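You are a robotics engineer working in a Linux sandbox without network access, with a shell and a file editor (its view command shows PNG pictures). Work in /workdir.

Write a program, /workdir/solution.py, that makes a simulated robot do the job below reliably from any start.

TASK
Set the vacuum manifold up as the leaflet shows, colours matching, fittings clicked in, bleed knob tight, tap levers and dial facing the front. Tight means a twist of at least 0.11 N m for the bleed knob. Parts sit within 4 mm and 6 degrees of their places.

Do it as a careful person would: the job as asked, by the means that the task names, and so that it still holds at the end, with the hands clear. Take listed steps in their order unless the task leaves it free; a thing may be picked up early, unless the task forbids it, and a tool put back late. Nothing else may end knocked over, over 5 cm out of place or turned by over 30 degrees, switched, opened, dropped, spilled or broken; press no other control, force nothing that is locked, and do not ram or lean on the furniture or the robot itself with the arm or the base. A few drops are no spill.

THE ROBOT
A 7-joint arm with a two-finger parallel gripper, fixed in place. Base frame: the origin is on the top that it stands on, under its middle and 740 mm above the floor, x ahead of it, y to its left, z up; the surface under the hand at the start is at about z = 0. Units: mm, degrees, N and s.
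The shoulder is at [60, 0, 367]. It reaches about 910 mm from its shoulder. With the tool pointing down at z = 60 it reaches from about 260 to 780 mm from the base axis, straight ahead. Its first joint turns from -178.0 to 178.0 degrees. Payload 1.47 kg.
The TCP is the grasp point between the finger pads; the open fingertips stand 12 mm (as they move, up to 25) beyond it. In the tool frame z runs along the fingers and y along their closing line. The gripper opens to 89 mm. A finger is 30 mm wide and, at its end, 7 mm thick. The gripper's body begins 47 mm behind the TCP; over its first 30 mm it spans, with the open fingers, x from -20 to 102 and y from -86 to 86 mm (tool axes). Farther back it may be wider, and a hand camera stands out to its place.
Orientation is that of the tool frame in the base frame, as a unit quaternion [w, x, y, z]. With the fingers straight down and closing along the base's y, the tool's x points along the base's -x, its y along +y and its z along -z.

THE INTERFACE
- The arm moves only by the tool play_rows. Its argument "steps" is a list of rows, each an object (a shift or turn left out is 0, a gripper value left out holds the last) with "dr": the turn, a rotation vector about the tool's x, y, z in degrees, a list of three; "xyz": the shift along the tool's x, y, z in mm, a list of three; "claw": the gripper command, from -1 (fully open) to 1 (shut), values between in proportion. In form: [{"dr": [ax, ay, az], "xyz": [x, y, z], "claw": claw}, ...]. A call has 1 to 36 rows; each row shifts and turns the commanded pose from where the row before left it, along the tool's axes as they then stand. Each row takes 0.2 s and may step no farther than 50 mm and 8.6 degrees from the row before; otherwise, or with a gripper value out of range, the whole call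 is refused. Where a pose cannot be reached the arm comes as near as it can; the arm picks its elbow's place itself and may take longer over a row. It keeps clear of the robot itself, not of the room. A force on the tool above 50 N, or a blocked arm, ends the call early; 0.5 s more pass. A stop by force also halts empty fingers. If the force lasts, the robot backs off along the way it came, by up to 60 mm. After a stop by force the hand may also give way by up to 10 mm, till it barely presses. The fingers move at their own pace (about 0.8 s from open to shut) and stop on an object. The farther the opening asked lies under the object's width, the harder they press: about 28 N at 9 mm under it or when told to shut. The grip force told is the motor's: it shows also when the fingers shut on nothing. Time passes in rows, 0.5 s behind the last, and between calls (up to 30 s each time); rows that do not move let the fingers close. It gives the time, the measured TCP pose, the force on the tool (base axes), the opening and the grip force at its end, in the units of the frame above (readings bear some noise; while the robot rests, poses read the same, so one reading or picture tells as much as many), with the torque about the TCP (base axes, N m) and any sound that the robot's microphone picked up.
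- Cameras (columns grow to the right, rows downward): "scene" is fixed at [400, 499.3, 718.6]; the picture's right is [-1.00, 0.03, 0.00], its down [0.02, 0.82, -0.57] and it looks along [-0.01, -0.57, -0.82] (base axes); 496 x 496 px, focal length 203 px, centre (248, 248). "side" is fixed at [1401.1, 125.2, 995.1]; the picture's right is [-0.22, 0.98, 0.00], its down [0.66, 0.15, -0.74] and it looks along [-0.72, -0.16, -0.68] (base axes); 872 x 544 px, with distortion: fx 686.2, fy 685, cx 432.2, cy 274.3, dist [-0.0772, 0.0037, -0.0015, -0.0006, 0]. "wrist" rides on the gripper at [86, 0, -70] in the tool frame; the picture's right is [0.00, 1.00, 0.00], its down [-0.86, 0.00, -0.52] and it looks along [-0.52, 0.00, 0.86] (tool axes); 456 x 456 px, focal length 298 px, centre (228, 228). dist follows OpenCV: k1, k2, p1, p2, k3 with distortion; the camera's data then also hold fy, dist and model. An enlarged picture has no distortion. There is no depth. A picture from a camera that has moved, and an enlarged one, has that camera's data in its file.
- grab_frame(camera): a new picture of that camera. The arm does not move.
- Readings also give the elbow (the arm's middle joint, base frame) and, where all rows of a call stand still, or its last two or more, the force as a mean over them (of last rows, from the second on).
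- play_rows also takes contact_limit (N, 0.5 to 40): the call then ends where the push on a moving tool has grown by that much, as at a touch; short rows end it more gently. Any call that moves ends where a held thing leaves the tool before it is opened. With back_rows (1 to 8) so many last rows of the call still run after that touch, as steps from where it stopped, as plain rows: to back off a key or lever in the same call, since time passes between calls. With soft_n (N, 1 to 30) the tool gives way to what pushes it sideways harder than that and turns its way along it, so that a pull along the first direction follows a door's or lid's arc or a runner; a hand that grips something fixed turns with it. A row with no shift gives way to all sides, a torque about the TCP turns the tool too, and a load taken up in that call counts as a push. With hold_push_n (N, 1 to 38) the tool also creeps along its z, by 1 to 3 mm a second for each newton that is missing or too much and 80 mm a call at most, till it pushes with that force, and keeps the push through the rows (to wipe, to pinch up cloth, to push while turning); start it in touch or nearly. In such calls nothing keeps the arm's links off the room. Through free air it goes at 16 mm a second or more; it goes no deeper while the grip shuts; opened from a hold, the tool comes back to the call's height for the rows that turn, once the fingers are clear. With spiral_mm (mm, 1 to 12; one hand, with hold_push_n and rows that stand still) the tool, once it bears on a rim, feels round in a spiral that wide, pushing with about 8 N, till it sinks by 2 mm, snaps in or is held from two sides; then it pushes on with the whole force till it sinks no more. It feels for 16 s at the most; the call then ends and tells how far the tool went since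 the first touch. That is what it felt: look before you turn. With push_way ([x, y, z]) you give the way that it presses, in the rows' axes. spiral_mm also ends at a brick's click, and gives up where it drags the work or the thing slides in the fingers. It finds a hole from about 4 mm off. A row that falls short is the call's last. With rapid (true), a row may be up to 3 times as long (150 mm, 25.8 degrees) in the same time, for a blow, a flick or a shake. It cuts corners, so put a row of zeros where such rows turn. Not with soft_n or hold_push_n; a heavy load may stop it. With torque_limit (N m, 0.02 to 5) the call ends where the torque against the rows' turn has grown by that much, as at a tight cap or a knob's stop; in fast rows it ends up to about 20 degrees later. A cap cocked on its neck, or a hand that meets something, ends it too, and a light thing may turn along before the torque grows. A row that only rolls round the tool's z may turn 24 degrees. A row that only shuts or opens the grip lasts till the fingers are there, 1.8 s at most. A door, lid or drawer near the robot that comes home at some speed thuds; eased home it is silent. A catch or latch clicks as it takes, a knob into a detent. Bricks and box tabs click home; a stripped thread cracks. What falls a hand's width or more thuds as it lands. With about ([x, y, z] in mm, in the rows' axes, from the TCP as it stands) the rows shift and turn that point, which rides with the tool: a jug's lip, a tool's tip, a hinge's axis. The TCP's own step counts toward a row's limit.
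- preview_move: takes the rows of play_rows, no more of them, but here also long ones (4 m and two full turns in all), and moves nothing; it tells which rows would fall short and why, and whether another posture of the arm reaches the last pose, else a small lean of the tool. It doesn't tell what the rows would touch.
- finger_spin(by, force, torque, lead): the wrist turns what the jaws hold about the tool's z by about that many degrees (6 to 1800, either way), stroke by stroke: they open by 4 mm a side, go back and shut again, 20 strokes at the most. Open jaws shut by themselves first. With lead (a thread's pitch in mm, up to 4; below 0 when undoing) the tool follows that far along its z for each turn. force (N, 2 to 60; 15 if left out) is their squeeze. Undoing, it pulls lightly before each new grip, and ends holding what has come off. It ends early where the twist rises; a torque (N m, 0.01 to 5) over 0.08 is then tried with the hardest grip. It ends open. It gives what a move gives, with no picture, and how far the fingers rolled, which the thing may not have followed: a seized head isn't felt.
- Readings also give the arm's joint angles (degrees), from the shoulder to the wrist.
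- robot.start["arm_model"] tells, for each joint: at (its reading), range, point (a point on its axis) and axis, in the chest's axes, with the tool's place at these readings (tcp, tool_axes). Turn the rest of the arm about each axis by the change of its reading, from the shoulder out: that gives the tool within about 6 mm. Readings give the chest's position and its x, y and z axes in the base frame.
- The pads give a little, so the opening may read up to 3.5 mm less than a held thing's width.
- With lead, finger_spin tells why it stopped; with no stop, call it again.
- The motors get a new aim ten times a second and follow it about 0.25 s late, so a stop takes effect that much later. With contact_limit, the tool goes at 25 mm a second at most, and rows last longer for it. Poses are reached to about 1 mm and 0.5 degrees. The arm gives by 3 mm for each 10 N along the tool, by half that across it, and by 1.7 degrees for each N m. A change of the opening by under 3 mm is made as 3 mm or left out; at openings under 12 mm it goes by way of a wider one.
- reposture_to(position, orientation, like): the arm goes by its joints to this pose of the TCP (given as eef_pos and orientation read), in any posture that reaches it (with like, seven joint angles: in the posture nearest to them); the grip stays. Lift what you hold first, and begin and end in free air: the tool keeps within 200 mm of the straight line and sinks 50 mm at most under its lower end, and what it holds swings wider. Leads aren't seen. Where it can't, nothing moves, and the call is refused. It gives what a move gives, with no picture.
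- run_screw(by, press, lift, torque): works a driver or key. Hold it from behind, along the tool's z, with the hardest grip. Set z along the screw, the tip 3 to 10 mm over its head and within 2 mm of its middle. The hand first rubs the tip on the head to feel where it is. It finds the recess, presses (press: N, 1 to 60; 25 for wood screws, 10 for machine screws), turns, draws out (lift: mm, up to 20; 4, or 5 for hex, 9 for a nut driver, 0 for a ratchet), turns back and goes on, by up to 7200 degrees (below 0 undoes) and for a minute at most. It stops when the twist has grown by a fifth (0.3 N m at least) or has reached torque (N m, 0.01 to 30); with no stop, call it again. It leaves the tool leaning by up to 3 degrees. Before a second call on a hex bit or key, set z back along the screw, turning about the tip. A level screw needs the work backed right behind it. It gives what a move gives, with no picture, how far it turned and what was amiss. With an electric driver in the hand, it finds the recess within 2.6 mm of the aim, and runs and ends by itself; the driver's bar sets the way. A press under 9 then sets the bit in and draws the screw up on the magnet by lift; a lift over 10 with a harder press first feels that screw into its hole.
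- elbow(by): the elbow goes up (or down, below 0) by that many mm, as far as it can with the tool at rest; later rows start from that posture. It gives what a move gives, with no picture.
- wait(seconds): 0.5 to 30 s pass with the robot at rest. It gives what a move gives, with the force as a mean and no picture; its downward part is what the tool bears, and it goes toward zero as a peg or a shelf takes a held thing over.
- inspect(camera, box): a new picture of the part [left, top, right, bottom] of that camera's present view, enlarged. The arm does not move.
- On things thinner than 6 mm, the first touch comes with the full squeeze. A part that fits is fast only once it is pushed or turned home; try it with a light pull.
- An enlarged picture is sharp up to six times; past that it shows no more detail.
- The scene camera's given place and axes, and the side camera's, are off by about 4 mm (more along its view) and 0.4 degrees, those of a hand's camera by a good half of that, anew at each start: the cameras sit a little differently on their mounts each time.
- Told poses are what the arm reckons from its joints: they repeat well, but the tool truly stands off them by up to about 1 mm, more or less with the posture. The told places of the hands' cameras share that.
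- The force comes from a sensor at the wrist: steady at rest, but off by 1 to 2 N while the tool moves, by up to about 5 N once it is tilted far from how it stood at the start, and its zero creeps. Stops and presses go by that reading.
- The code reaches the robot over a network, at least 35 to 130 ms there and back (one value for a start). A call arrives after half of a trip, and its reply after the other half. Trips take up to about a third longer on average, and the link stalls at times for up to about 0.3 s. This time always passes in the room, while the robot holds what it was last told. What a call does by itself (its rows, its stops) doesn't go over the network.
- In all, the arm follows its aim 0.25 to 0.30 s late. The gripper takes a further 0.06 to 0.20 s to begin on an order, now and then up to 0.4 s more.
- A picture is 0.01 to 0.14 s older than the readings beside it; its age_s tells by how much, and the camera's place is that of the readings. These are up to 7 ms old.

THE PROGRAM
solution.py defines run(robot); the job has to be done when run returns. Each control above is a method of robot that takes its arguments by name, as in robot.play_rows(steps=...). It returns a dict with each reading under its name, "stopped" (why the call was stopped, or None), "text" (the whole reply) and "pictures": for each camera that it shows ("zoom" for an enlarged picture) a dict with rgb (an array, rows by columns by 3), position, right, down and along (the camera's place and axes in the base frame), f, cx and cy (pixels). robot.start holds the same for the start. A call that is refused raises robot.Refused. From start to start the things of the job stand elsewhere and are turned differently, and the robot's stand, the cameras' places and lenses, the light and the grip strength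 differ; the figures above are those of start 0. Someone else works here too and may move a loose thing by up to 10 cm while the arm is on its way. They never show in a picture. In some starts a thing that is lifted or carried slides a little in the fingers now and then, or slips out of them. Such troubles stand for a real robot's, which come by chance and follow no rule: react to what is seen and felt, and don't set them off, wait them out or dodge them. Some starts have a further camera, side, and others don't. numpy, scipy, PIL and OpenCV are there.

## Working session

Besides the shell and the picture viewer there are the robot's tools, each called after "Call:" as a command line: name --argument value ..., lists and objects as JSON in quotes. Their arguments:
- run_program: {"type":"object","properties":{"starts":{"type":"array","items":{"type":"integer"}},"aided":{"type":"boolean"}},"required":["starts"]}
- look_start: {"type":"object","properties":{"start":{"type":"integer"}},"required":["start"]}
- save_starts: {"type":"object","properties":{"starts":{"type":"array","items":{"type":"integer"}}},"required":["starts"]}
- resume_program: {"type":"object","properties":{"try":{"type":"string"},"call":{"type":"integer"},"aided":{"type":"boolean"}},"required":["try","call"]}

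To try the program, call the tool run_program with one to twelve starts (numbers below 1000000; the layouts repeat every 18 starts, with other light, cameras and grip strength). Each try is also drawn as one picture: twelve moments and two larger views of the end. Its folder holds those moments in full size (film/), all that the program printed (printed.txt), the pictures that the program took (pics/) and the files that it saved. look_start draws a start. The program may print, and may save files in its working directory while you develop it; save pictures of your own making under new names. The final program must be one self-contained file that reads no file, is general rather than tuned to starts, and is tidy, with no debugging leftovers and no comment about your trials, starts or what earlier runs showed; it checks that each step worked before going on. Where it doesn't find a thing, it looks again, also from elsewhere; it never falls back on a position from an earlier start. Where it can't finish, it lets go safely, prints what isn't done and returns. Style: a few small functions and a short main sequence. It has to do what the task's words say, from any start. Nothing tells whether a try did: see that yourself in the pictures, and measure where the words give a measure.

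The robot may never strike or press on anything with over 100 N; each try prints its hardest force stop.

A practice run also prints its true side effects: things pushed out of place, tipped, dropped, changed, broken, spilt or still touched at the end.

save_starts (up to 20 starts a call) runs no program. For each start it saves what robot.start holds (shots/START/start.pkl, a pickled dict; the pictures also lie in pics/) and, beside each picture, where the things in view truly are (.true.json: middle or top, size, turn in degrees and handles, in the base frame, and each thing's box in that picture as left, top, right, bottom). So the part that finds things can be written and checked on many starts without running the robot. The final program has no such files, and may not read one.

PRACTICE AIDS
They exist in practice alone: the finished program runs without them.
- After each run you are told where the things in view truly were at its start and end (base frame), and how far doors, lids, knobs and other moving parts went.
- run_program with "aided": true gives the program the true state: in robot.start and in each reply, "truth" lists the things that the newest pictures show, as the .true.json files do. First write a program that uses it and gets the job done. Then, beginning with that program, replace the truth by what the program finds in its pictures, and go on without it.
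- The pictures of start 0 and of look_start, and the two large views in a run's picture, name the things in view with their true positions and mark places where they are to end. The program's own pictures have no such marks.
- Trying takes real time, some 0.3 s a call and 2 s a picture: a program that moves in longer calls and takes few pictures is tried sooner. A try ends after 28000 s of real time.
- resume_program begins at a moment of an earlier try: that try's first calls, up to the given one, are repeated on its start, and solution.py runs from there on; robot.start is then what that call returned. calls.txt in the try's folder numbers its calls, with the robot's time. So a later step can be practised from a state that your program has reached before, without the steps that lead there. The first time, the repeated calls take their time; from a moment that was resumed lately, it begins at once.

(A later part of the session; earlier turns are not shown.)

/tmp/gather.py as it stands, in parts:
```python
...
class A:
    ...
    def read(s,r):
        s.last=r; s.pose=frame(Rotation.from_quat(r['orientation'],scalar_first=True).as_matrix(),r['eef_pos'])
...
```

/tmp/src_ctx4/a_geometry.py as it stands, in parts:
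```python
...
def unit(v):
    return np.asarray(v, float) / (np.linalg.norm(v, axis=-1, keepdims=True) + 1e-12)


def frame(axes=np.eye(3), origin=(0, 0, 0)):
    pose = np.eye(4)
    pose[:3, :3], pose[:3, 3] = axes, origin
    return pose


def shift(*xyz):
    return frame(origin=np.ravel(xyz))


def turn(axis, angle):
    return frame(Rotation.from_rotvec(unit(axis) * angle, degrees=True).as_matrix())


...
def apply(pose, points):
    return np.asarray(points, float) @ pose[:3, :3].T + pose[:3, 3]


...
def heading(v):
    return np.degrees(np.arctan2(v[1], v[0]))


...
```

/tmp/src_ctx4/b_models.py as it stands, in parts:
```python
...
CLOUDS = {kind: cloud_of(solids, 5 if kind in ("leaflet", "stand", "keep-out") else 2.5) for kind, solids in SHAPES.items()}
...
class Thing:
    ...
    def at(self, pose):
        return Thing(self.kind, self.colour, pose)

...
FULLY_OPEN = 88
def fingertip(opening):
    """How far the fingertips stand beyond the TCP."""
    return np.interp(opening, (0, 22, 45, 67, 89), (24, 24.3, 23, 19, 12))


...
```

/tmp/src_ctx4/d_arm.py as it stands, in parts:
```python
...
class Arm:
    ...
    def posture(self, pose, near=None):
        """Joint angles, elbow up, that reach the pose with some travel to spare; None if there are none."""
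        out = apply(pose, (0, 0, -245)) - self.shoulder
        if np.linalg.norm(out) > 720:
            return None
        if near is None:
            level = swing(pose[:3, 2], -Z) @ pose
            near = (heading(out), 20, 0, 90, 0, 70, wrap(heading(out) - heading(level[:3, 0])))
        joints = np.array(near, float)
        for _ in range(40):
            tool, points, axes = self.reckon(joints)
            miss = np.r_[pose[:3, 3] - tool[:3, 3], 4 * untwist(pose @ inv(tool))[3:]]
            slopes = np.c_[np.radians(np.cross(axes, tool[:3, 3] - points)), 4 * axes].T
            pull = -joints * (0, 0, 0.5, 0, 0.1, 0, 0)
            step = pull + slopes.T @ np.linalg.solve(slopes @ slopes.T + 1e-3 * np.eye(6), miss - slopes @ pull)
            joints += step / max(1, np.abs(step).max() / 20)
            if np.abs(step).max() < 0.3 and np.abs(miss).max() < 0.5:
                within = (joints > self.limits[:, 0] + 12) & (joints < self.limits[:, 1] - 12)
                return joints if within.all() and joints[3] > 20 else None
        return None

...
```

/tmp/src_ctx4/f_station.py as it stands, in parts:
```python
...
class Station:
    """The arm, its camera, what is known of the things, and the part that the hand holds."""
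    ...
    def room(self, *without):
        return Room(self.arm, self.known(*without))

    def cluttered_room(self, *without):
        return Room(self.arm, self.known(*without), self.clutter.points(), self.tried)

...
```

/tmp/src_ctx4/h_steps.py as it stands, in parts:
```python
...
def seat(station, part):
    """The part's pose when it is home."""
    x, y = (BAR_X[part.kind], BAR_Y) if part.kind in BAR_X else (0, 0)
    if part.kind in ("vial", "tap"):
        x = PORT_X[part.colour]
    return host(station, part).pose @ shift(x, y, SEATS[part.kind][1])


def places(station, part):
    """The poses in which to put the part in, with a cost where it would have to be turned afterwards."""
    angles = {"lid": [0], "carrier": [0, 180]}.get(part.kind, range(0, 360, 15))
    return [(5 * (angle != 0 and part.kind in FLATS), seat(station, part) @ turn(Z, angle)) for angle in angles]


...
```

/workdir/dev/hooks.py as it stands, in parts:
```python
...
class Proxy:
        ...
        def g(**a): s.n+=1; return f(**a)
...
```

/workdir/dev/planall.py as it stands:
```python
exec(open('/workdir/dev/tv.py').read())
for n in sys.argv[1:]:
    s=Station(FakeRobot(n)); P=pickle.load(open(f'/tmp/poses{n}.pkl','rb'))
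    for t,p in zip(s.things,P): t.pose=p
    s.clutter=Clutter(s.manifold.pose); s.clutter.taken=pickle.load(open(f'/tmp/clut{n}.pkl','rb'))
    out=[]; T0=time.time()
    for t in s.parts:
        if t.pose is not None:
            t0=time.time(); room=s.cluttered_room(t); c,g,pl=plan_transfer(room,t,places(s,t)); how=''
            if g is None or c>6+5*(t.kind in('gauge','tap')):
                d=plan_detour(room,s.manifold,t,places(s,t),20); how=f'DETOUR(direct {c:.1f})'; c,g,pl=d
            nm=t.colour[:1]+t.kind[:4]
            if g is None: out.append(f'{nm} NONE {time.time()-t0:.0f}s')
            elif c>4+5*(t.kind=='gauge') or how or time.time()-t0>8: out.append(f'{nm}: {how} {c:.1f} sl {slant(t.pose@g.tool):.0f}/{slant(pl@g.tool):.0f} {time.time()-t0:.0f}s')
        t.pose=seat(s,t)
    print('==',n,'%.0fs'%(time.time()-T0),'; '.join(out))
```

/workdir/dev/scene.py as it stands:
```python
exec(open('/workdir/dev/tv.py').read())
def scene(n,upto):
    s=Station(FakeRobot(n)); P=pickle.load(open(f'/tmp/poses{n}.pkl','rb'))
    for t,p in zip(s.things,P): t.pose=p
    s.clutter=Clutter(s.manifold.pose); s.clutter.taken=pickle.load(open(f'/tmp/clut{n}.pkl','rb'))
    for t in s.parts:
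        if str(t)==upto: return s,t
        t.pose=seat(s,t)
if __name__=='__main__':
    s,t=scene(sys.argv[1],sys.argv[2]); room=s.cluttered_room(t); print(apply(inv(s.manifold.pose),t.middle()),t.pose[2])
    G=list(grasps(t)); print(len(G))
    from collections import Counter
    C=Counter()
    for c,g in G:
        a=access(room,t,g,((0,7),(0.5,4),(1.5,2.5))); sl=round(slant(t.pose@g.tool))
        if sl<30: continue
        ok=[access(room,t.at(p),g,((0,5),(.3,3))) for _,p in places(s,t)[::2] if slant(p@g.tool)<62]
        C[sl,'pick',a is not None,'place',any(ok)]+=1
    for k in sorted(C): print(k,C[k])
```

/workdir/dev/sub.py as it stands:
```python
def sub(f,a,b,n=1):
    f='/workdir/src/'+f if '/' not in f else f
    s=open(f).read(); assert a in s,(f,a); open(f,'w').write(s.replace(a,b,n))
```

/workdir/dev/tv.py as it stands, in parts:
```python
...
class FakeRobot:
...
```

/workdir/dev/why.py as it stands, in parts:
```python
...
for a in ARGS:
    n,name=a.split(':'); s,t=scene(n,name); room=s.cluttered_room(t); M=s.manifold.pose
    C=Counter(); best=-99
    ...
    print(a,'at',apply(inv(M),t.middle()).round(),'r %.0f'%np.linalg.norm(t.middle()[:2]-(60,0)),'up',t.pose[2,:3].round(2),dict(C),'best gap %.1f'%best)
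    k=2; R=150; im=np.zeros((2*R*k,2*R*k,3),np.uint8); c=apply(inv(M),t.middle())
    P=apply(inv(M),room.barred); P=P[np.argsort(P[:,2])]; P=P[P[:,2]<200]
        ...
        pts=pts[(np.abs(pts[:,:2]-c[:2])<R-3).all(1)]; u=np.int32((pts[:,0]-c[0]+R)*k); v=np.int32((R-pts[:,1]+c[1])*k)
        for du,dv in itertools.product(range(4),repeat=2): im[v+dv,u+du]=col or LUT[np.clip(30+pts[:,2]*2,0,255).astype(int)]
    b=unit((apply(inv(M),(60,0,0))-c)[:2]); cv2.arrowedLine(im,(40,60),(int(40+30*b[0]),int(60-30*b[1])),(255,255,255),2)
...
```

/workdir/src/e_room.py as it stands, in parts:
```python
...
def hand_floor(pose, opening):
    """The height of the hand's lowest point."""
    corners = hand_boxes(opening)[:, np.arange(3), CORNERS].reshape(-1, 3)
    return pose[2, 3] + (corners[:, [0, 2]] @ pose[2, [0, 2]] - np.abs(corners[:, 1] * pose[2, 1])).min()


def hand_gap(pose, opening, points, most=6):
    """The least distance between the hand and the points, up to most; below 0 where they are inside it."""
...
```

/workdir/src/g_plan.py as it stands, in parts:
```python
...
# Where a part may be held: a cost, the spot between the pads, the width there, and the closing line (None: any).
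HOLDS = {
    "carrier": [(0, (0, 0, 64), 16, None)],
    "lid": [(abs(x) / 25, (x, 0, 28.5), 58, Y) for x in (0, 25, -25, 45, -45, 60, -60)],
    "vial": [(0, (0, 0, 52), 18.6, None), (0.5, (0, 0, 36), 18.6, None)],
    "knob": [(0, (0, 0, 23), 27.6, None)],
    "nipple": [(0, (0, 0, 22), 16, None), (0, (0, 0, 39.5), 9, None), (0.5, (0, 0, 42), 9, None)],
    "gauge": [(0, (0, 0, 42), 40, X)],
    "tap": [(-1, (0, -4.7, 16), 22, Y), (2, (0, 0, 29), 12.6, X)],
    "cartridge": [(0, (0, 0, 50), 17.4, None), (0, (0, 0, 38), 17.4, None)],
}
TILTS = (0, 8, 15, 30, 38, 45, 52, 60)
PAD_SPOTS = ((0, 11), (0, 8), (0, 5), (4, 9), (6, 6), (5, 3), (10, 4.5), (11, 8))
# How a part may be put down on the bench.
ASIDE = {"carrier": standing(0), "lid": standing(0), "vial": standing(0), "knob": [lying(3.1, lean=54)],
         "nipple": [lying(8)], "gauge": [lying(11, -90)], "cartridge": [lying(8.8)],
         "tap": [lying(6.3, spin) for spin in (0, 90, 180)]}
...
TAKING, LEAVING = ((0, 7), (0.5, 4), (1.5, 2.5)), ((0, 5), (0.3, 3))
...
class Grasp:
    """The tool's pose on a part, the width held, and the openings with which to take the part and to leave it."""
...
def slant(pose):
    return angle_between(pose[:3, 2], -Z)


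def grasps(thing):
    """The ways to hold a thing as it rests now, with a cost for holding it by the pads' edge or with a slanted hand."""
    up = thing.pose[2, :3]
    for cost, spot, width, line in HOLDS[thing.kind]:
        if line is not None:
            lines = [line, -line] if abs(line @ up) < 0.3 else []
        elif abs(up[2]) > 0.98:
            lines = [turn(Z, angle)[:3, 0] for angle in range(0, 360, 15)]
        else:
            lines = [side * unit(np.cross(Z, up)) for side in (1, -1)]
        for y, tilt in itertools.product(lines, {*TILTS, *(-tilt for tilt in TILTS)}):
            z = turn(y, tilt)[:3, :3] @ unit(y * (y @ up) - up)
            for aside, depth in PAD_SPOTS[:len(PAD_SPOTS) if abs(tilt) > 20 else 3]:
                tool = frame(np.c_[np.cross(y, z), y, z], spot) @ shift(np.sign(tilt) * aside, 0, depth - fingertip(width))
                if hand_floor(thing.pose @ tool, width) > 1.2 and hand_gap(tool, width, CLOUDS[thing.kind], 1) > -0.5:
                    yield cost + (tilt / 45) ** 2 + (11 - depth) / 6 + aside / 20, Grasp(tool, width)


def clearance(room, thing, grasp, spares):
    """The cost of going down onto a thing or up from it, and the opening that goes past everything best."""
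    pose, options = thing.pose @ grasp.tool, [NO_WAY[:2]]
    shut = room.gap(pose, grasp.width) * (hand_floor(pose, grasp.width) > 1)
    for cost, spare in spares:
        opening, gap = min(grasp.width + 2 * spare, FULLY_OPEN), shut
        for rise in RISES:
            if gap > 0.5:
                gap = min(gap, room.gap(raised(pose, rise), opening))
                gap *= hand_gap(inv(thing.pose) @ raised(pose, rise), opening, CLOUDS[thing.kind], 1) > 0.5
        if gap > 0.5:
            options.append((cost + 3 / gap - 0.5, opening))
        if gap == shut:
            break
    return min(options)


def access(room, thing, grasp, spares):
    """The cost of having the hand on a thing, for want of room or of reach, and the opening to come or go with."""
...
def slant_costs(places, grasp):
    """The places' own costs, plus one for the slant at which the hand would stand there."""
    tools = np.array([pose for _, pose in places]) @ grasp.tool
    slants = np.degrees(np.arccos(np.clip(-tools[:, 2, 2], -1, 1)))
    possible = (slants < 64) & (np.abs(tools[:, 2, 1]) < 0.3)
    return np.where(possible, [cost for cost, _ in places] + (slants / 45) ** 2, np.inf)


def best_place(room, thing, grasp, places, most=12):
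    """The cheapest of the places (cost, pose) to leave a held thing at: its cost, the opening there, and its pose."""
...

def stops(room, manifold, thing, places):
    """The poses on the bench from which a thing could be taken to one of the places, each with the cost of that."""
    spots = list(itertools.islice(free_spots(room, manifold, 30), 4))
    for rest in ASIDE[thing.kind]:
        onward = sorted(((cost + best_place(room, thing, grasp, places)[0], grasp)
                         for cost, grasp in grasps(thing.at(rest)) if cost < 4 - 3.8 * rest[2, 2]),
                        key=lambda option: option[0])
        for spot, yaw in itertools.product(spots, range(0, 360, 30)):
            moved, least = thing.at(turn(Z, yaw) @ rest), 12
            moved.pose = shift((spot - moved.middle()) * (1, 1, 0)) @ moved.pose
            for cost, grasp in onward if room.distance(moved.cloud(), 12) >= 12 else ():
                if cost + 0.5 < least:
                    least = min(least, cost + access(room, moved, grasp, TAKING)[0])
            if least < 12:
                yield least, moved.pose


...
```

View /tmp/m.png

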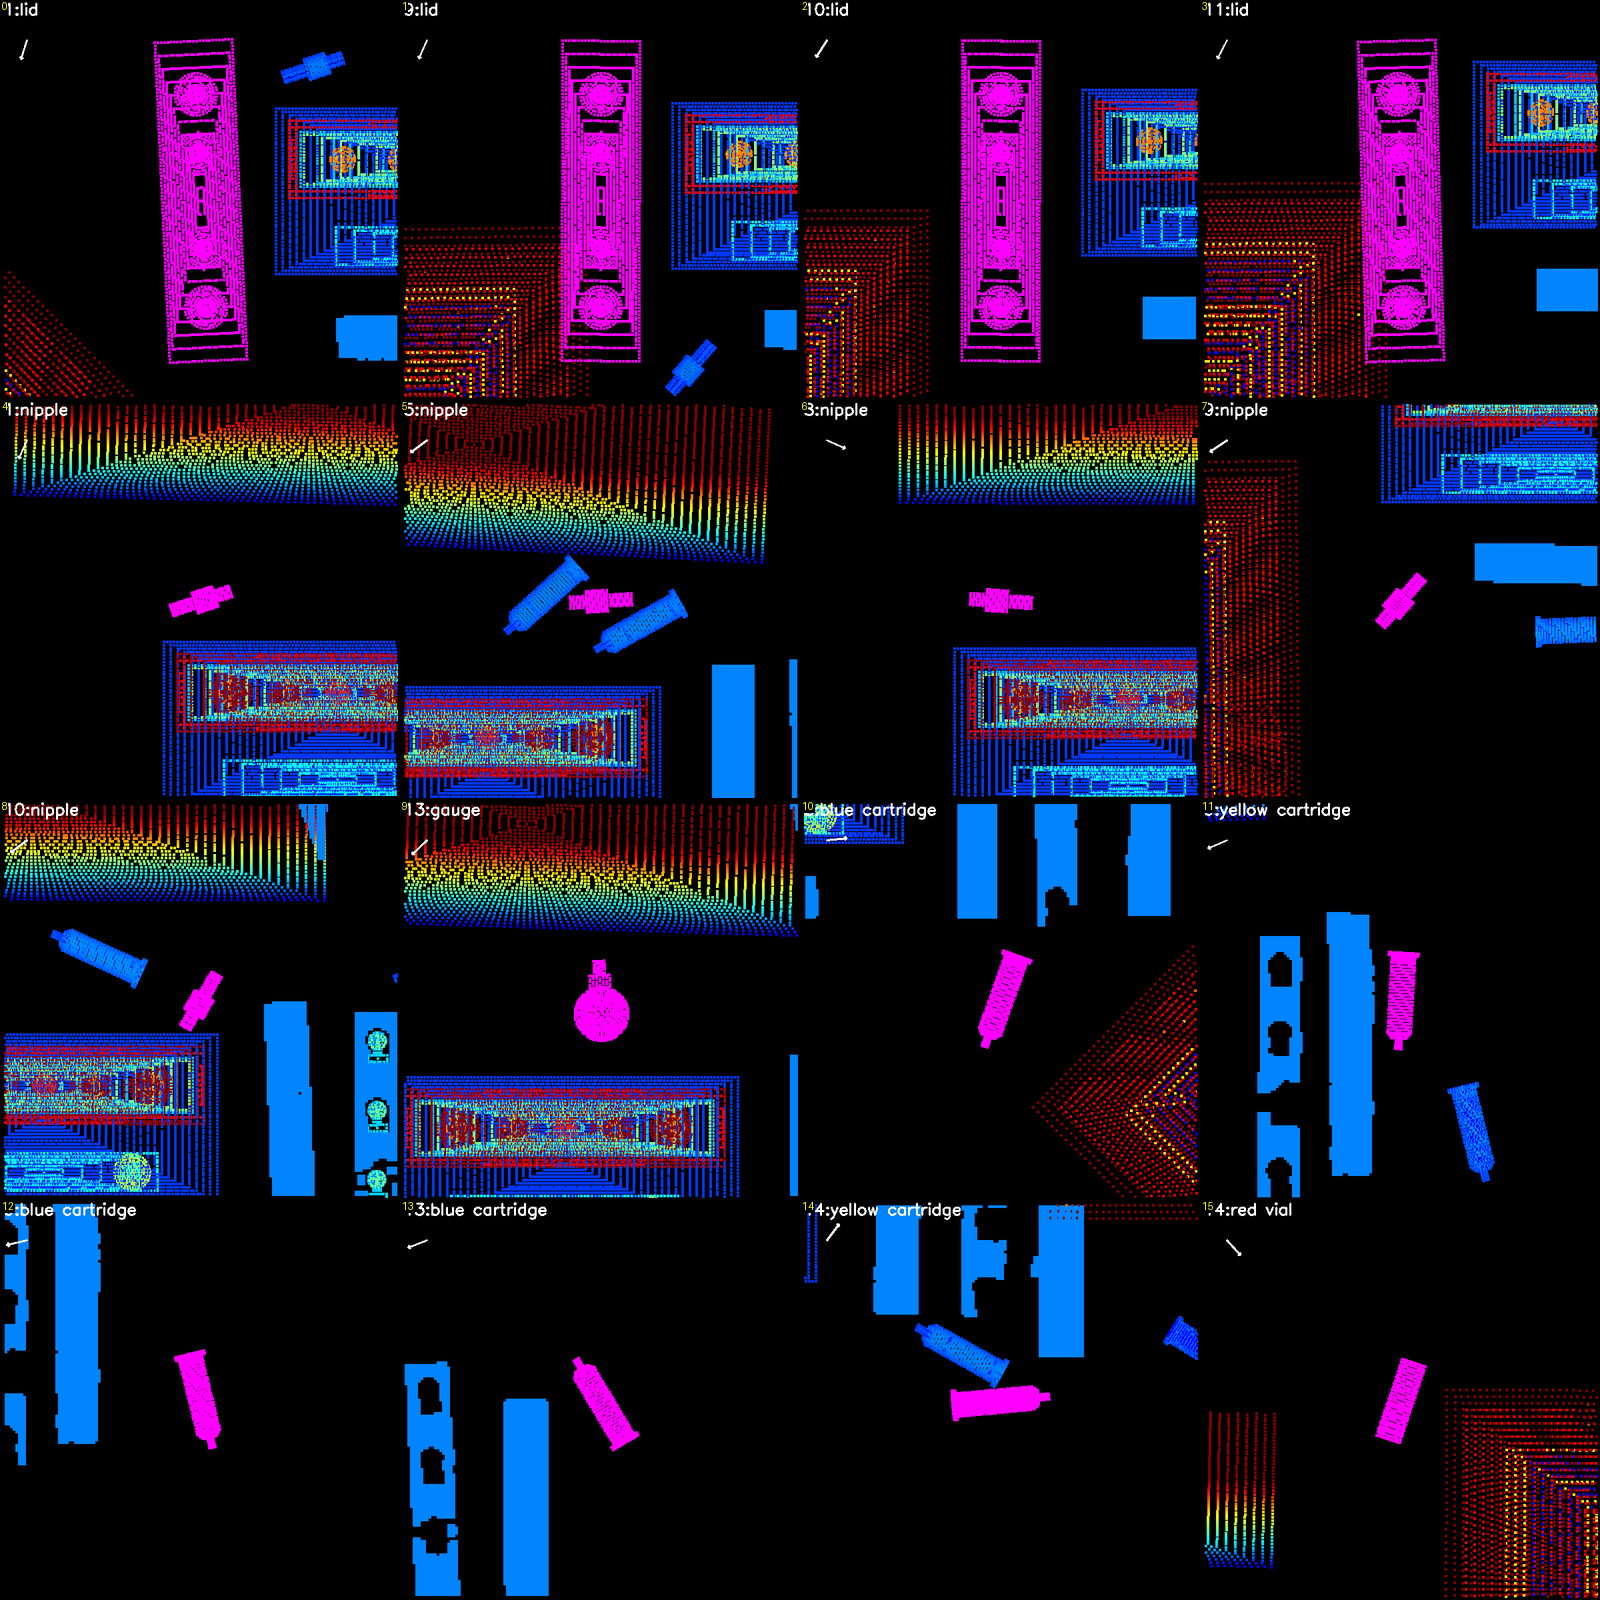

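```bash
cd /workdir; sed -i 's/k=2; R=150/k=int(__import__("os").environ.get("K",2)); R=300\/\/k/; s/range(4),repeat=2/range(2*k),repeat=2/' dev/why.py; rm -f /tmp/m.png; K=4 OMP_NUM_THREADS=1 timeout 200 python3 -u dev/why.py "1:blue tap" "2:blue tap" "8:green tap" "11:yellow tap" "13:blue tap" "14:yellow tap" "15:yellow cartridge" "17:red cartridge"
cat > /tmp/t21.py <<'E'
exec(open('/workdir/dev/tv.py').read())
s=Station(FakeRobot(0)); a=s.arm; print(a.limits.T)
import itertools
for x in (240,260,280,300,320,340,740,760,770,780,790):
  for z in (20,60,110):
    p=shift(x,0,z)@turn(Y,180)@turn(Z,180); lim=a.limits.copy(); 
    src=open('/workdir/src/d_arm.py').read().replace('return joints if within.all() and joints[3] > 20 else None','return joints').replace('> 720','> 820'); g=dict(globals()); exec(src,g); j=g['Arm'].posture(a,p)
    print(x,z,None if j is None else j.round()[[1,3,5]],a.posture(p) is not None,end=' | ')
  print()
E
python3 /tmp/t21.py; grep -h -A6 "^lid" runs/029_start10/printed.txt | head -12
```

```text
1:blue tap at [ 307. -202.   11.] r 572 up [-0.25 -0.97  0.  ] {} best gap -99.0
2:blue tap at [ 218. -170.    6.] r 580 up [ 1.   -0.06  0.  ] {} best gap -99.0
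8:green tap at [282. -73.  11.] r 209 up [ 0.34 -0.94 -0.01] {} best gap -99.0
11:yellow tap at [225. -17.   6.] r 580 up [ 1.    0.04 -0.  ] {} best gap -99.0
13:blue tap at [ 251. -135.    7.] r 569 up [ 0.99 -0.1   0.08] {} best gap -99.0
14:yellow tap at [259.   8.  27.] r 198 up [-0.  0.  1.] {'shut': 155, 'ik': 5} best gap 3.0
15:yellow cartridge at [284. -41.   9.] r 644 up [ 1. -0.  0.] {'shut': 52} best gap -2.6
17:red cartridge at [ 352. -102.    9.] r 636 up [ 1.  0. -0.] {'shut': 52} best gap -1.6
[[-175. -116. -175.   -3. -175.  -95. -175.]
 [ 175.  118.  175.  181.  175.  178.  175.]]
240 20 [ 25. 179. -23.] False | 240 60 [  3. 184.  -7.] False | 240 110 [-27. 187.  20.] False | 
260 20 [ 23. 176. -19.] False | 260 60 [  5. 180.  -5.] False | 260 110 [-20. 183.  18.] False | 
280 20 [ 23. 173. -15.] False | 280 60 [  6. 177.  -3.] False | 280 110 [-15. 179.  16.] False | 
300 20 [ 22. 170. -12.] False | 300 60 [  8. 173.  -1.] False | 300 110 [-11. 175.  16.] False | 
320 20 [ 23. 166.  -9.] True | 320 60 [  9. 169.   1.] False | 320 110 [ -7. 171.  16.] False | 
340 20 [ 23. 163.  -6.] True | 340 60 [ 11. 166.   3.] True | 340 110 [ -4. 167.  17.] True | 
740 20 [68. 62. 50.] True | 740 60 [63. 64. 53.] True | 740 110 [57. 66. 57.] True | 
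760 20 [75. 49. 56.] True | 760 60 [69. 53. 58.] True | 760 110 [64. 55. 62.] True | 
770 20 [80. 40. 61.] True | 770 60 [73. 45. 62.] True | 770 110 [67. 47. 65.] True | 
780 20 None False | 780 60 [80. 32. 68.] False | 780 110 [73. 37. 70.] False | 
790 20 None False | 790 60 None False | 790 110 None False | 
lid #326 DETOUR slants 8 8 w 58 66 lik 0.87
    held 0.28 firm [-0.1 -0.   0. ] 0.30 slid [-1.8  1.1  0. ] 0.29 lik 0.71
  host manifold [-0.1 -0.2 -0.1] lik 0.75 2
lid #363 direct slants 0 0 w 58 72 lik 0.93
    held 0.31 firm [ 0.  -0.1 -0. ] 0.32 slid [-0.8  0.4 -0.1] 0.33 lik 0.75
    down [ 0.5 -0.2 16.9] F [ 0.7  0.5 -2.5] w 58.0 row 4: touch
    soft [ 0.  -0.6  0.2] F [ 0.5  0.3 -1.8] w 58.0 
    seen [ 0.   0.9 -0.9 -0.  -0.5  0.3] lik 0.95 2
  host manifold [ 0.2 -0.4 -0. ] lik 0.72 2
knob #404 direct slants 0 0 w 28 42 lik 0.78
```

View /tmp/m.png

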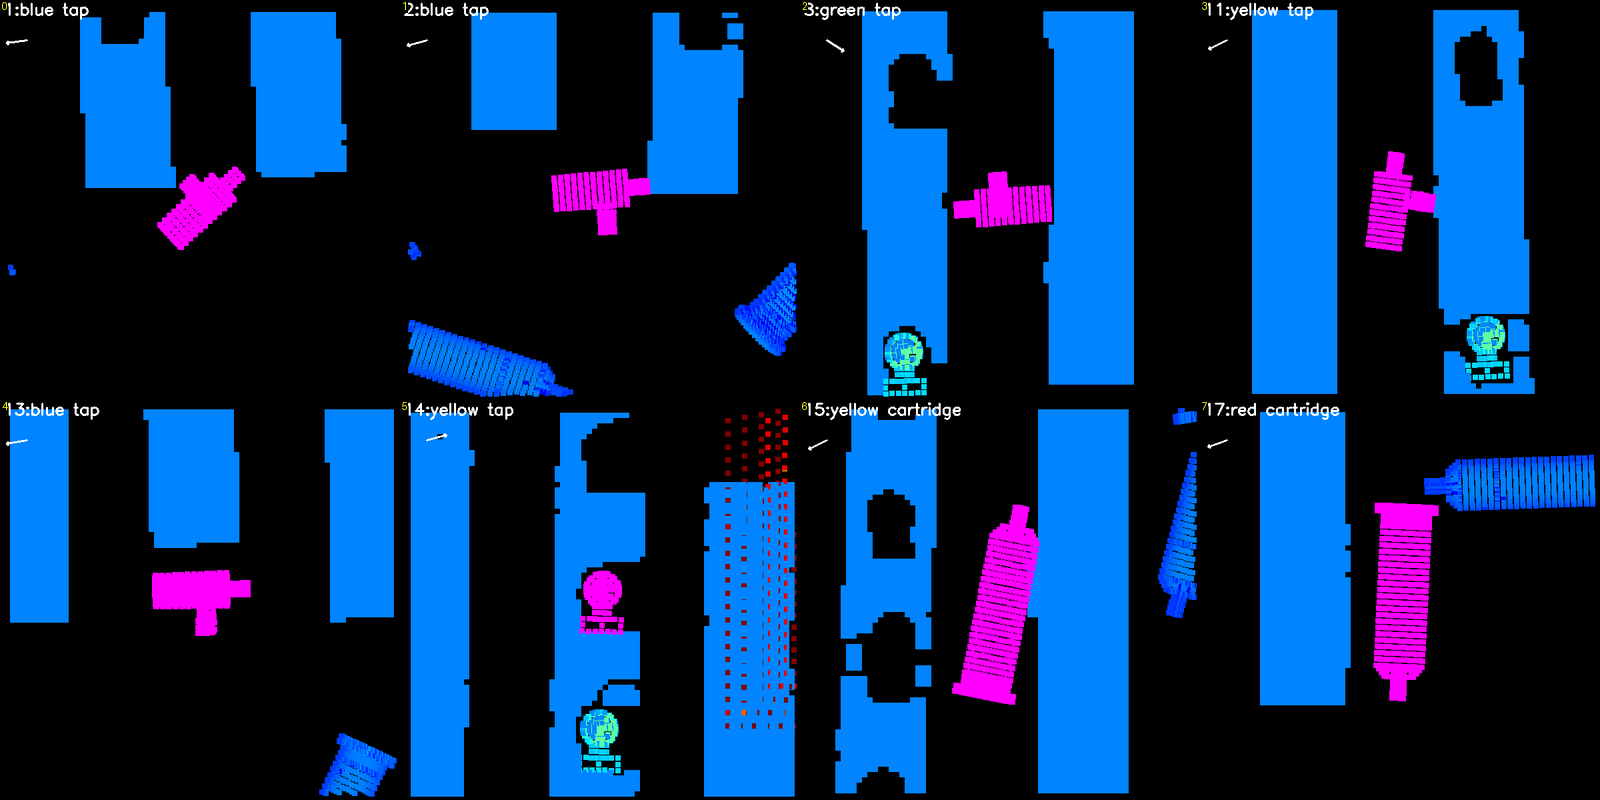

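```bash
cd /workdir; python3 - <<'E'
exec(open('/workdir/dev/sub.py').read())
s=open('src/g_plan.py').read()
a=s.index('HOLDS = {'); b=s.index('# How a part may be put down')
s=s[:a]+'''HOLDS = {
    "carrier": [(0, (0, 0, 64), 16, None)],
    "lid": [*((abs(x) / 25, (x, 0, 28.5), 58, Y) for x in (0, 25, -25, 45, -45, 60, -60)),
            *((6, (x, 0, 40), 13.5, X) for x in (36, -36))],
    "vial": [(0, (0, 0, 52), 18.6, None), (0.5, (0, 0, 36), 18.6, None), (2, (0, 0, 30), 61, Z)],
    "knob": [(0, (0, 0, 23), 27.6, None)],
    "nipple": [(0, (0, 0, 22), 16, None), (0, (0, 0, 39.5), 9, None), (0.5, (0, 0, 42), 9, None), (2, (0, 0, 23), 47, Z)],
    "gauge": [(0, (0, 0, 42), 40, X), *((1, (0, 0, 40), 40, turn(Y, angle)[:3, 0]) for angle in (30, -30)),
              (2, (0, 0, 30), 61, Z)],
    "tap": [(-1, (0, -4.7, 16), 22, Y), (2, (0, 0, 29), 12.6, None), (2, (0, -8, 17), 14.6, X), (2, (0, -3, 17.3), 35.5, Z)],
    "cartridge": [(0, (0, 0, 50), 17.4, None), (0, (0, 0, 38), 17.4, None), (2, (0, 0, 36.5), 74, Z)],
}
TILTS = (0, 8, 15, 30, 38, 45, 52, 60)
'''+s[b:]
a=s.index('def grasps(thing)'); b=s.index('def clearance(')
s=s[:a]+'''def closing_lines(line, up):
    """The directions in which the fingers may close for a hold, on a thing that rests with this side up."""
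    if line is None and abs(up[2]) > 0.98:
        lines = [turn(Z, angle)[:3, 0] for angle in range(0, 180, 15)]
    elif line is None:
        lines = [apply(turn(Z, lean), unit(np.cross(Z, up))) for lean in (0, 10, -10, 18, -18)]
    else:
        lines = [apply(turn(up, skew), line) for skew in ((0, 8, -8) if line is Z else (0,)) if abs(line @ up) < 0.3]
    return lines + [-y for y in lines]


def grasps(thing):
    """The ways to hold a thing as it rests now, with a cost for holding it by the pads' edge or with a slanted hand."""
    up = thing.pose[2, :3]
    for cost, spot, width, line in HOLDS[thing.kind]:
        for y, tilt in itertools.product(closing_lines(line, up), {*TILTS, *(-tilt for tilt in TILTS)}):
            z = turn(y, tilt)[:3, :3] @ unit(y * (y @ up) - up)
            for aside in np.sign(tilt) * np.array((0, 5, 10)) if abs(tilt) > 20 else (0, 4, -4) if line is Z else (0,):
                tips = frame(np.c_[np.cross(y, z), y, z], spot) @ shift(aside, 0, -fingertip(width))
                deepest = (min(hand_floor(thing.pose @ tips, width + more) for more in (0, 6)) - 1.3) / -(z @ up)
                for depth in {min(11, deepest), min(6, deepest)}:
                    tool = tips @ shift(0, 0, depth)
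                    if depth > 2.5 and hand_gap(tool, width, CLOUDS[thing.kind], 1) > -0.5:
                        yield (cost + (tilt / 45) ** 2 + 3 * abs(y @ up) + (11 - depth) / 6 + abs(aside) / 20,
                               Grasp(tool, width))


'''+s[b:]
s=s.replace('''        opening, gap = min(grasp.width + 2 * spare, FULLY_OPEN), shut
''','''        opening = min(grasp.width + 2 * spare, FULLY_OPEN)
        gap = shut * (hand_floor(pose, opening) > 0.8)
''').replace('    shut = room.gap(pose, grasp.width) * (hand_floor(pose, grasp.width) > 1)','    shut = room.gap(pose, grasp.width) * (hand_floor(pose, grasp.width) > 0.8)')
s=s.replace('''def stops(''','''def squared(thing):
    """The thing as the fingers will set it when they shut: a tap on its side rolls till its lever is upright or level."""
    up = thing.pose[2, :3]
    if thing.kind != "tap" or abs(up[2]) > 0.9:
        return thing
    return thing.at(thing.pose @ turn(Z, (heading(up) + 45) % 90 - 45))


def stops(''')
s=s.replace("(np.abs(tools[:, 2, 1]) < 0.3)","(np.abs(tools[:, 2, 1]) < 0.35)")
open('src/g_plan.py','w').write(s)
sub('d_arm.py','''                within = (joints > self.limits[:, 0] + 12) & (joints < self.limits[:, 1] - 12)
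''','''                spare = (10, 10, 10, 2, 10, 10, 10)
                within = (joints > self.limits[:, 0] + spare) & (joints < self.limits[:, 1] - spare)
''')
sub('d_arm.py','> 720:','> 730:')
sub('/workdir/dev/planall.py',"t0=time.time(); room","t.pose=squared(t).pose; t0=time.time(); room")
sub('/workdir/dev/planall.py',"{c:.1f} sl","{c:.1f} w{g.width:.0f} sl")
sub('/workdir/dev/why.py',"room=s.cluttered","t.pose=squared(t).pose; room=s.cluttered")
E
export OMP_NUM_THREADS=1; (timeout 550 python3 -u dev/planall.py 0 1 2 3 5 8 9 > /tmp/pa.txt 2>&1 &  timeout 550 python3 -u dev/planall.py 10 11 13 14 15 17 > /tmp/pb.txt 2>&1; wait); cat /tmp/pa.txt /tmp/pb.txt | sed 's/DETOUR(direct inf)/D/g'; grep -h -A4 "^knob #" runs/029*/printed.txt | cut -c1-200
```

```text
== 0 36s yvial:  1.6 w19 sl 0/0 9s; gvial: D 7.4 w19 sl 52/52 9s; lid:  4.3 w58 sl 0/0 2s; nipp: D 6.9 w47 sl 8/8 4s; rcart:  4.9 w17 sl 31/62 1s; gcart:  5.2 w17 sl 30/60 0s; bcart:  4.0 w17 sl 30/60 0s
== 1 37s nipp: D 8.6 w47 sl 8/8 5s; gaug: D 8.3 w40 sl 0/0 8s; btap NONE 3s
== 2 45s rvial:  3.3 w19 sl 30/30 9s; gaug: D 11.0 w61 sl 0/0 6s; btap NONE 4s; rcart:  4.5 w17 sl 45/45 1s; gcart: D 4.2 w17 sl 0/0 7s; bcart:  4.8 w17 sl 53/48 1s
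== 3 44s yvial:  3.6 w19 sl 30/30 9s; nipp:  4.1 w9 sl 45/45 0s; ycart: D 7.1 w17 sl 38/50 9s; gcart: D 6.3 w17 sl 30/41 8s; bcart: D 5.1 w17 sl 8/8 5s
== 5 51s rvial:  3.3 w19 sl 30/30 9s; nipp NONE 4s; ycart: D 6.1 w17 sl 10/10 5s; bcart: D 4.9 w17 sl 8/8 7s
== 8 36s nipp: D 11.0 w47 sl 8/8 6s; gtap: D 9.6 w15 sl 8/8 5s; ycart: D 4.0 w17 sl 0/0 5s; bcart:  4.2 w17 sl 30/60 0s
== 9 33s lid NONE 3s; nipp: D 5.1 w16 sl 8/8 4s; gaug:  9.3 w40 sl 38/52 1s; rcart:  4.8 w17 sl 30/60 1s; ycart: D 6.3 w74 sl 0/0 6s; gcart:  5.3 w17 sl 30/61 1s; bcart:  4.6 w17 sl 39/51 1s
== 10 52s lid NONE 2s; nipp: D 6.8 w16 sl 8/8 5s; gaug: D 9.2 w40 sl 0/0 8s; ycart: D 4.7 w17 sl 8/8 5s; gcart: DETOUR(direct 7.6) 5.5 w17 sl 0/0 4s; bcart: D 6.2 w17 sl 30/30 5s
== 11 44s lid NONE 2s; nipp: D 4.5 w16 sl 0/0 3s; gaug:  9.1 w40 sl 38/52 1s; ytap NONE 3s; rcart: D 6.9 w17 sl 30/30 5s; ycart: D 5.0 w17 sl 15/15 4s; gcart: D 4.2 w17 sl 0/0 5s; bcart: D 4.6 w17 sl 8/8 5s
== 13 48s nipp: D 6.6 w47 sl 0/0 4s; gaug: D 11.2 w40 sl 30/30 7s; btap NONE 4s; bcart: D 5.3 w17 sl 10/10 7s
== 14 48s rvial NONE 3s; gvial:  1.6 w19 sl 0/0 9s; nipp:  4.9 w9 sl 38/52 1s; ycart: DETOUR(direct 9.0) 6.5 w74 sl 3/0 7s; gcart:  4.8 w17 sl 31/58 1s; bcart:  4.7 w17 sl 38/52 1s
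== 15 48s nipp: D 6.2 w16 sl 0/0 5s; ycart: D 9.2 w74 sl 15/15 7s; gcart NONE 7s; bcart: D 5.6 w17 sl 8/8 7s
== 17 38s nipp: D 6.5 w16 sl 15/15 5s; rcart: D 10.9 w74 sl 30/30 5s; gcart: D 4.2 w17 sl 0/0 5s
knob #404 direct slants 0 0 w 28 42 lik 0.78
    held 0.17 firm [ 0.3  0.1 -0. ] 0.18 slid [-6.   5.2  2.7] 0.35 lik 0.65
    down [-0.4 -0.1  6.9] F [ 1.6  1.1 -2.3] w 26.8 row 4: touch
    felt [-0.3 -0.1  6.9] F [ 3.1  0.9 -0.9] w 26.8 row 19: touch
Traceback (most recent call last):
--
knob #321 direct slants 0 0 w 28 42 lik 0.82
    held 0.30 firm [-0.4  0.3 -0. ] 0.33 slid [-3.7  3.9  0.8] 0.50 lik 0.87
    down [-1.  -0.3  6.9] F [-0.3  0.  -0.2] w 28.0 row 4: touch
    felt [-1.  -0.3  6.9] F [ 2.1  1.4 -1.6] w 28.0 row 22: touch
Traceback (most recent call last):
--
knob #2064 direct slants 0 0 w 28 42 lik 0.88
    held 0.20 firm [-1.3 -0.8  0. ] 0.32 slid [-5.1  3.4  1. ] 0.51 lik 0.89
    down [ 0.4 -0.7  7.8] F [-0.5  0.9  0. ] w 26.8 row 4: touch
    felt [ 0.4 -0.5  7.8] F [ 1.2  2.2 -1.2] w 27.3 row 22: touch
Traceback (most recent call last):
--
knob #876 direct slants 0 0 w 28 42 lik 0.81
    held 0.10 firm [-0.7 -0.9 -0. ] 0.24 slid [-6.5  3.6  1.7] 0.46 lik 0.73
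    down [ 1.7 -0.6  8.2] F [ 1.3 -1.9  0.2] w 27.5 row 4: touch
    felt [ 1.6 -0.5  8.2] F [-0.7 -2.7  1.5] w 27.5 row 12: touch
Traceback (most recent call last):
```

```bash
cd /workdir; ls runs/029_start10 runs/029_start10/film | grep -v "^[kv][0-9]\|^state"; tail -12 runs/029_start10/calls.txt | cut -c1-200; ls runs/029_start10/film/*.json | head; python3 - <<'E'
import pickle,glob
for n in (9,10,15,17):
    fs=sorted(glob.glob(f'/workdir/runs/029_start{n}/film/*'))
    print(fs[-3:])
E
```

```text
runs/029_start10:
calls.txt
film
film.png
pics
printed.txt
solution.py

runs/029_start10/film:
00_0s.png
01_25s.png
02_78s.png
03_101s.png
04_127s.png
05_159s.png
06_202s.png
07_249s.png
08_312s.png
09_385s.png
10_488s.png
11_573s.png
414 555.0 s reposture_to
415 556.5 s reposture_to
416 556.5 s inspect
417 559.9 s play_rows
418 560.6 s play_rows
419 562.0 s play_rows
420 566.4 s play_rows
421 567.6 s play_rows
422 569.1 s play_rows
423 570.1 s play_rows
424 571.7 s play_rows
425 573.1 s play_rows
['/workdir/runs/029_start9/film/09_806s.png', '/workdir/runs/029_start9/film/10_942s.png', '/workdir/runs/029_start9/film/11_1088s.png']
['/workdir/runs/029_start10/film/09_385s.png', '/workdir/runs/029_start10/film/10_488s.png', '/workdir/runs/029_start10/film/11_573s.png']
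['/workdir/runs/029_start15/film/09_323s.png', '/workdir/runs/029_start15/film/10_380s.png', '/workdir/runs/029_start15/film/11_467s.png']
['/workdir/runs/029_start17/film/09_1082s.png', '/workdir/runs/029_start17/film/10_1333s.png', '/workdir/runs/029_start17/film/11_1525s.png']ls: cannot access 'runs/029_start10/film/*.json': No such file or directory
```

```bash
cd /workdir; rm -f /tmp/m.png; K=4 OMP_NUM_THREADS=1 timeout 200 python3 -u dev/why.py 9:lid 10:lid 11:lid "1:blue tap" "2:blue tap" "11:yellow tap" "13:blue tap" "15:green cartridge"
```

```text
9:lid at [-184.  -35.   32.] r 271 up [ 0. -0.  1.] {'shut': 231, 'ik': 3, 'open': 3} best gap 6.0
10:lid at [-191.  -45.   32.] r 280 up [ 0. -0.  1.] {'shut': 227, 'ik': 4, 'OK': 3, 'open': 2, 'OK+place': 1} best gap 6.0
11:lid at [-185.  -66.   32.] r 241 up [ 0. -0.  1.] {'shut': 234, 'open': 3} best gap 6.0
1:blue tap at [ 308. -203.   11.] r 573 up [-0. -1.  0.] {'shut': 161} best gap -1.0
2:blue tap at [ 218. -170.    5.] r 580 up [ 1. -0.  0.] {'ik': 1, 'OK': 1, 'shut': 20} best gap 2.5
11:yellow tap at [225. -17.   6.] r 580 up [ 1.  0. -0.] {'shut': 19, 'OK': 3} best gap 3.3
13:blue tap at [ 251. -135.    6.] r 569 up [ 1.   -0.    0.08] {'shut': 17, 'OK': 12} best gap 6.0
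15:green cartridge at [354.  63.   9.] r 756 up [1. 0. 0.] {'open': 48, 'ik': 18, 'shut': 186} best gap 4.1
```

```bash
cd /workdir; cat > /tmp/t22.py <<'E'
import sys; sys.argv=['x']; __name__='lib'
exec(open('/workdir/dev/scene.py').read())
for n in ('9','10','11'):
    s,t=scene(n,'lid'); room=s.cluttered_room(t); print('== lid',n,len(list(stops(room,s.manifold,t,places(s,t)))))
    for c,g in grasps(t):
        pose=t.pose@g.tool
        if g.width<20 or clearance(room,t,g,TAKING)[1]: print(round(c,1),g.width,g.tool[:3,3].round(),round(slant(pose)),'shut %.1f'%room.gap(pose,g.width),clearance(room,t,g,TAKING),'ik',s.arm.posture(pose) is not None,room.posture(pose) is not None,access(room,t,g,TAKING)[0], best_place(room,t,g,places(s,t))[0])
s,t=scene('13','blue tap'); room=s.cluttered_room(t)
for rest in ASIDE['tap']:
    m=t.at(rest); print('rest',rest[2,:3].round())
    for c,g in grasps(m):
        if np.isfinite(slant_costs(places(s,t),g)).any():
            b=best_place(room,m,g,places(s,t)); print('  ',round(c,1),g.width,round(slant(m.pose@g.tool)),round(slant(seat(s,t)@g.tool)),'gap %.1f'%max(room.gap(p@g.tool,g.width) for _,p in places(s,t)),b[0]) if b[1] or g.width>20 else 0
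E
OMP_NUM_THREADS=1 timeout 300 python3 -u /tmp/t22.py | cut -c1-170 | head -90
```

```text
== lid 9 0
3.6 58 [58.  0. 42.] 38 shut 2.1 (np.float64(0.9300661724192483), 72) ik False False inf inf
4.4 58 [61.  0. 46.] 38 shut 1.4 (np.float64(1.6436842392193207), 72) ik False False inf inf
2.8 58 [65.  0. 37.] 30 shut 4.7 (np.float64(0.13633092479466724), 72) ik False False inf inf
3.7 58 [67.  0. 41.] 30 shut 6.0 (np.float64(0.0), 72) ik False False inf inf
3.1 58 [60.  0. 39.] 30 shut 1.6 (np.float64(1.3409556320170724), 72) ik False False inf inf
3.9 58 [63.  0. 44.] 30 shut 3.0 (np.float64(0.5054277410338452), 72) ik False False inf inf
6.8 13.5 [36. -0. 58.] 0 shut 4.0 (np.float64(0.24241285688931857), 27.5) ik True True 0.3175868521837473 0.01468562025346176
7.8 13.5 [36.  0. 61.] 30 shut -1.9 (inf, None) ik True True inf inf
8.0 13.5 [36. -3. 60.] 38 shut -2.7 (inf, None) ik True True inf inf
8.7 13.5 [36.  8. 59.] 52 shut -1.6 (inf, None) ik True True inf inf
8.3 13.5 [36. -6. 60.] 45 shut -13.1 (inf, None) ik True False inf inf
8.3 13.5 [36.  6. 60.] 45 shut -1.7 (inf, None) ik True True inf inf
8.7 13.5 [36. -8. 59.] 52 shut -2.5 (inf, None) ik False False inf inf
8.0 13.5 [36.  3. 60.] 38 shut -1.8 (inf, None) ik True True inf inf
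9.1 13.5 [ 36. -11.  58.] 60 shut -3.0 (inf, None) ik False False inf inf
7.8 13.5 [36. -0. 61.] 30 shut 6.0 (inf, None) ik True True inf inf
6.8 13.5 [36. -0. 58.] 0 shut 4.0 (np.float64(0.24241285688931857), 27.5) ik True True 0.27331687573415253 0.10813968877999144
7.8 13.5 [36. -0. 61.] 30 shut -9.7 (inf, None) ik True True inf inf
8.0 13.5 [36.  3. 60.] 38 shut -1.8 (inf, None) ik False False inf inf
8.7 13.5 [36. -8. 59.] 52 shut -2.5 (inf, None) ik True False inf inf
8.3 13.5 [36.  6. 60.] 45 shut -1.7 (inf, None) ik False False inf inf
8.3 13.5 [36. -6. 60.] 45 shut -17.1 (inf, None) ik True False inf inf
8.7 13.5 [36.  8. 59.] 52 shut -1.6 (inf, None) ik False False inf inf
8.0 13.5 [36. -3. 60.] 38 shut -6.7 (inf, None) ik True True inf inf
9.1 13.5 [36. 11. 58.] 60 shut -1.4 (inf, None) ik False False inf inf
7.8 13.5 [36.  0. 61.] 30 shut -1.9 (inf, None) ik True True inf inf
6.8 13.5 [-36.  -0.  58.] 0 shut -1.2 (inf, None) ik True True inf 0.010644087056794555
7.8 13.5 [-36.   0.  61.] 30 shut -7.1 (inf, None) ik True True inf inf
8.0 13.5 [-36.  -3.  60.] 38 shut -2.6 (inf, None) ik False False inf inf
8.7 13.5 [-36.   8.  59.] 52 shut -8.1 (inf, None) ik True False inf inf
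8.3 13.5 [-36.  -6.  60.] 45 shut -9.8 (inf, None) ik False False inf inf
8.3 13.5 [-36.   6.  60.] 45 shut -10.4 (inf, None) ik True False inf inf
8.7 13.5 [-36.  -8.  59.] 52 shut -2.6 (inf, None) ik False False inf inf
8.0 13.5 [-36.   3.  60.] 38 shut -9.5 (inf, None) ik True False inf inf
9.1 13.5 [-36. -11.  58.] 60 shut -6.0 (inf, None) ik False False inf inf
7.8 13.5 [-36.  -0.  61.] 30 shut 6.0 (inf, None) ik False False inf inf
6.8 13.5 [-36.  -0.  58.] 0 shut -1.2 (inf, None) ik True True inf 0.12031697994109271
7.8 13.5 [-36.  -0.  61.] 30 shut 5.1 (inf, None) ik True True inf inf
8.0 13.5 [-36.   3.  60.] 38 shut -9.5 (inf, None) ik False False inf inf
8.7 13.5 [-36.  -8.  59.] 52 shut -2.6 (inf, None) ik True False inf inf
8.3 13.5 [-36.   6.  60.] 45 shut -10.4 (inf, None) ik False False inf inf
8.3 13.5 [-36.  -6.  60.] 45 shut -9.8 (inf, None) ik True True inf inf
8.7 13.5 [-36.   8.  59.] 52 shut -8.1 (inf, None) ik False False inf inf
8.0 13.5 [-36.  -3.  60.] 38 shut -6.6 (inf, None) ik True True inf inf
9.1 13.5 [-36.  11.  58.] 60 shut -6.0 (inf, None) ik False False inf inf
7.8 13.5 [-36.   0.  61.] 30 shut -7.1 (inf, None) ik False False inf inf
== lid 10 0
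3.6 58 [55.  0. 39.] 45 shut 1.1 (np.float64(2.1616887587346625), 72) ik False False inf inf
3.1 58 [66.  0. 36.] 38 shut 6.0 (np.float64(0.5793496215610952), 66) ik False False inf inf
3.9 58 [69.  0. 40.] 38 shut 6.0 (np.float64(0.0773405767494948), 72) ik False False inf inf
3.4 58 [62.  0. 39.] 38 shut 4.8 (np.float64(0.6270228050003681), 66) ik False False inf inf
4.2 58 [65.  0. 43.] 38 shut 6.0 (np.float64(0.5867534866828525), 66) ik False False inf inf
3.6 58 [58.  0. 42.] 38 shut 0.8 (np.float64(3.108984598529586), 72) ik False False inf inf
4.4 58 [61.  0. 46.] 38 shut 4.0 (np.float64(0.7547135573660895), 66) ik False False inf inf
2.8 58 [65.  0. 37.] 30 shut 3.1 (np.float64(0.9204240869847922), 72) ik False False inf inf
3.7 58 [67.  0. 41.] 30 shut 5.6 (np.float64(0.5868142298152774), 66) ik False False inf inf
3.9 58 [63.  0. 44.] 30 shut 1.7 (np.float64(1.316863289141888), 72) ik False False inf inf
2.8 58 [65.  0. 37.] 30 shut 3.1 (np.float64(0.9204240869847922), 72) ik True True 0.930853469968949 inf
3.7 58 [67.  0. 41.] 30 shut 5.6 (np.float64(0.5868142298152774), 66) ik True True 0.5970075008230491 inf
3.9 58 [63.  0. 44.] 30 shut 1.7 (np.float64(1.316863289141888), 72) ik True True 1.327408320081152 inf
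3.4 58 [62.  0. 39.] 38 shut 3.8 (np.float64(0.7926255762528398), 66) ik True True 0.8034256290678362 inf
4.2 58 [65.  0. 43.] 38 shut 2.9 (np.float64(0.8297961015768125), 72) ik True True 0.8403713752608344 inf
3.6 58 [58.  0. 42.] 38 shut 0.8 (np.float64(3.108984598529586), 72) ik True True 3.1200880096510977 inf
4.4 58 [61.  0. 46.] 38 shut 4.0 (np.float64(0.7547135573660895), 66) ik True True 0.7655778686109048 inf
6.8 13.5 [36. -0. 58.] 0 shut 6.0 (np.float64(0.0), 27.5) ik True True 0.08800998807712443 0.017653486511586363
7.8 13.5 [36.  0. 61.] 30 shut -8.8 (inf, None) ik True True inf inf
8.0 13.5 [36. -3. 60.] 38 shut -2.3 (inf, None) ik True True inf inf
8.7 13.5 [36.  8. 59.] 52 shut -4.6 (inf, None) ik True False inf inf
8.3 13.5 [36. -6. 60.] 45 shut -7.7 (inf, None) ik True False inf inf
8.3 13.5 [36.  6. 60.] 45 shut -4.9 (inf, None) ik True True inf inf
8.7 13.5 [36. -8. 59.] 52 shut -14.4 (inf, None) ik False False inf inf
8.0 13.5 [36.  3. 60.] 38 shut -8.8 (inf, None) ik True True inf inf
9.1 13.5 [ 36. -11.  58.] 60 shut -5.6 (inf, None) ik False False inf inf
7.8 13.5 [36. -0. 61.] 30 shut 4.1 (inf, None) ik True True inf inf
6.8 13.5 [36. -0. 58.] 0 shut 6.0 (np.float64(0.0), 27.5) ik True True 0.023513911147760486 0.10056424437281933
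7.8 13.5 [36. -0. 61.] 30 shut -12.1 (inf, None) ik True True inf inf
8.0 13.5 [36.  3. 60.] 38 shut -8.8 (inf, None) ik False False inf inf
8.7 13.5 [36. -8. 59.] 52 shut -15.9 (inf, None) ik True False inf inf
8.3 13.5 [36.  6. 60.] 45 shut -4.9 (inf, None) ik False False inf inf
8.3 13.5 [36. -6. 60.] 45 shut -11.7 (inf, None) ik True False inf inf
8.7 13.5 [36.  8. 59.] 52 shut -4.6 (inf, None) ik False False inf inf
8.0 13.5 [36. -3. 60.] 38 shut -0.7 (inf, None) ik True True inf inf
9.1 13.5 [36. 11. 58.] 60 shut -5.8 (inf, None) ik False False inf inf
7.8 13.5 [36.  0. 61.] 30 shut -6.8 (inf, None) ik True True inf inf
6.8 13.5 [-36.  -0.  58.] 0 shut 6.0 (np.float64(0.0), 27.5) ik True True 0.10017197479432027 0.013912136472931956
7.8 13.5 [-36.   0.  61.] 30 shut -10.7 (inf, None) ik True True inf inf
8.0 13.5 [-36.  -3.  60.] 38 shut 3.4 (inf, None) ik False False inf inf
8.7 13.5 [-36.   8.  59.] 52 shut -4.3 (inf, None) ik True False inf inf
8.3 13.5 [-36.  -6.  60.] 45 shut 0.3 (inf, None) ik False False inf inf
```

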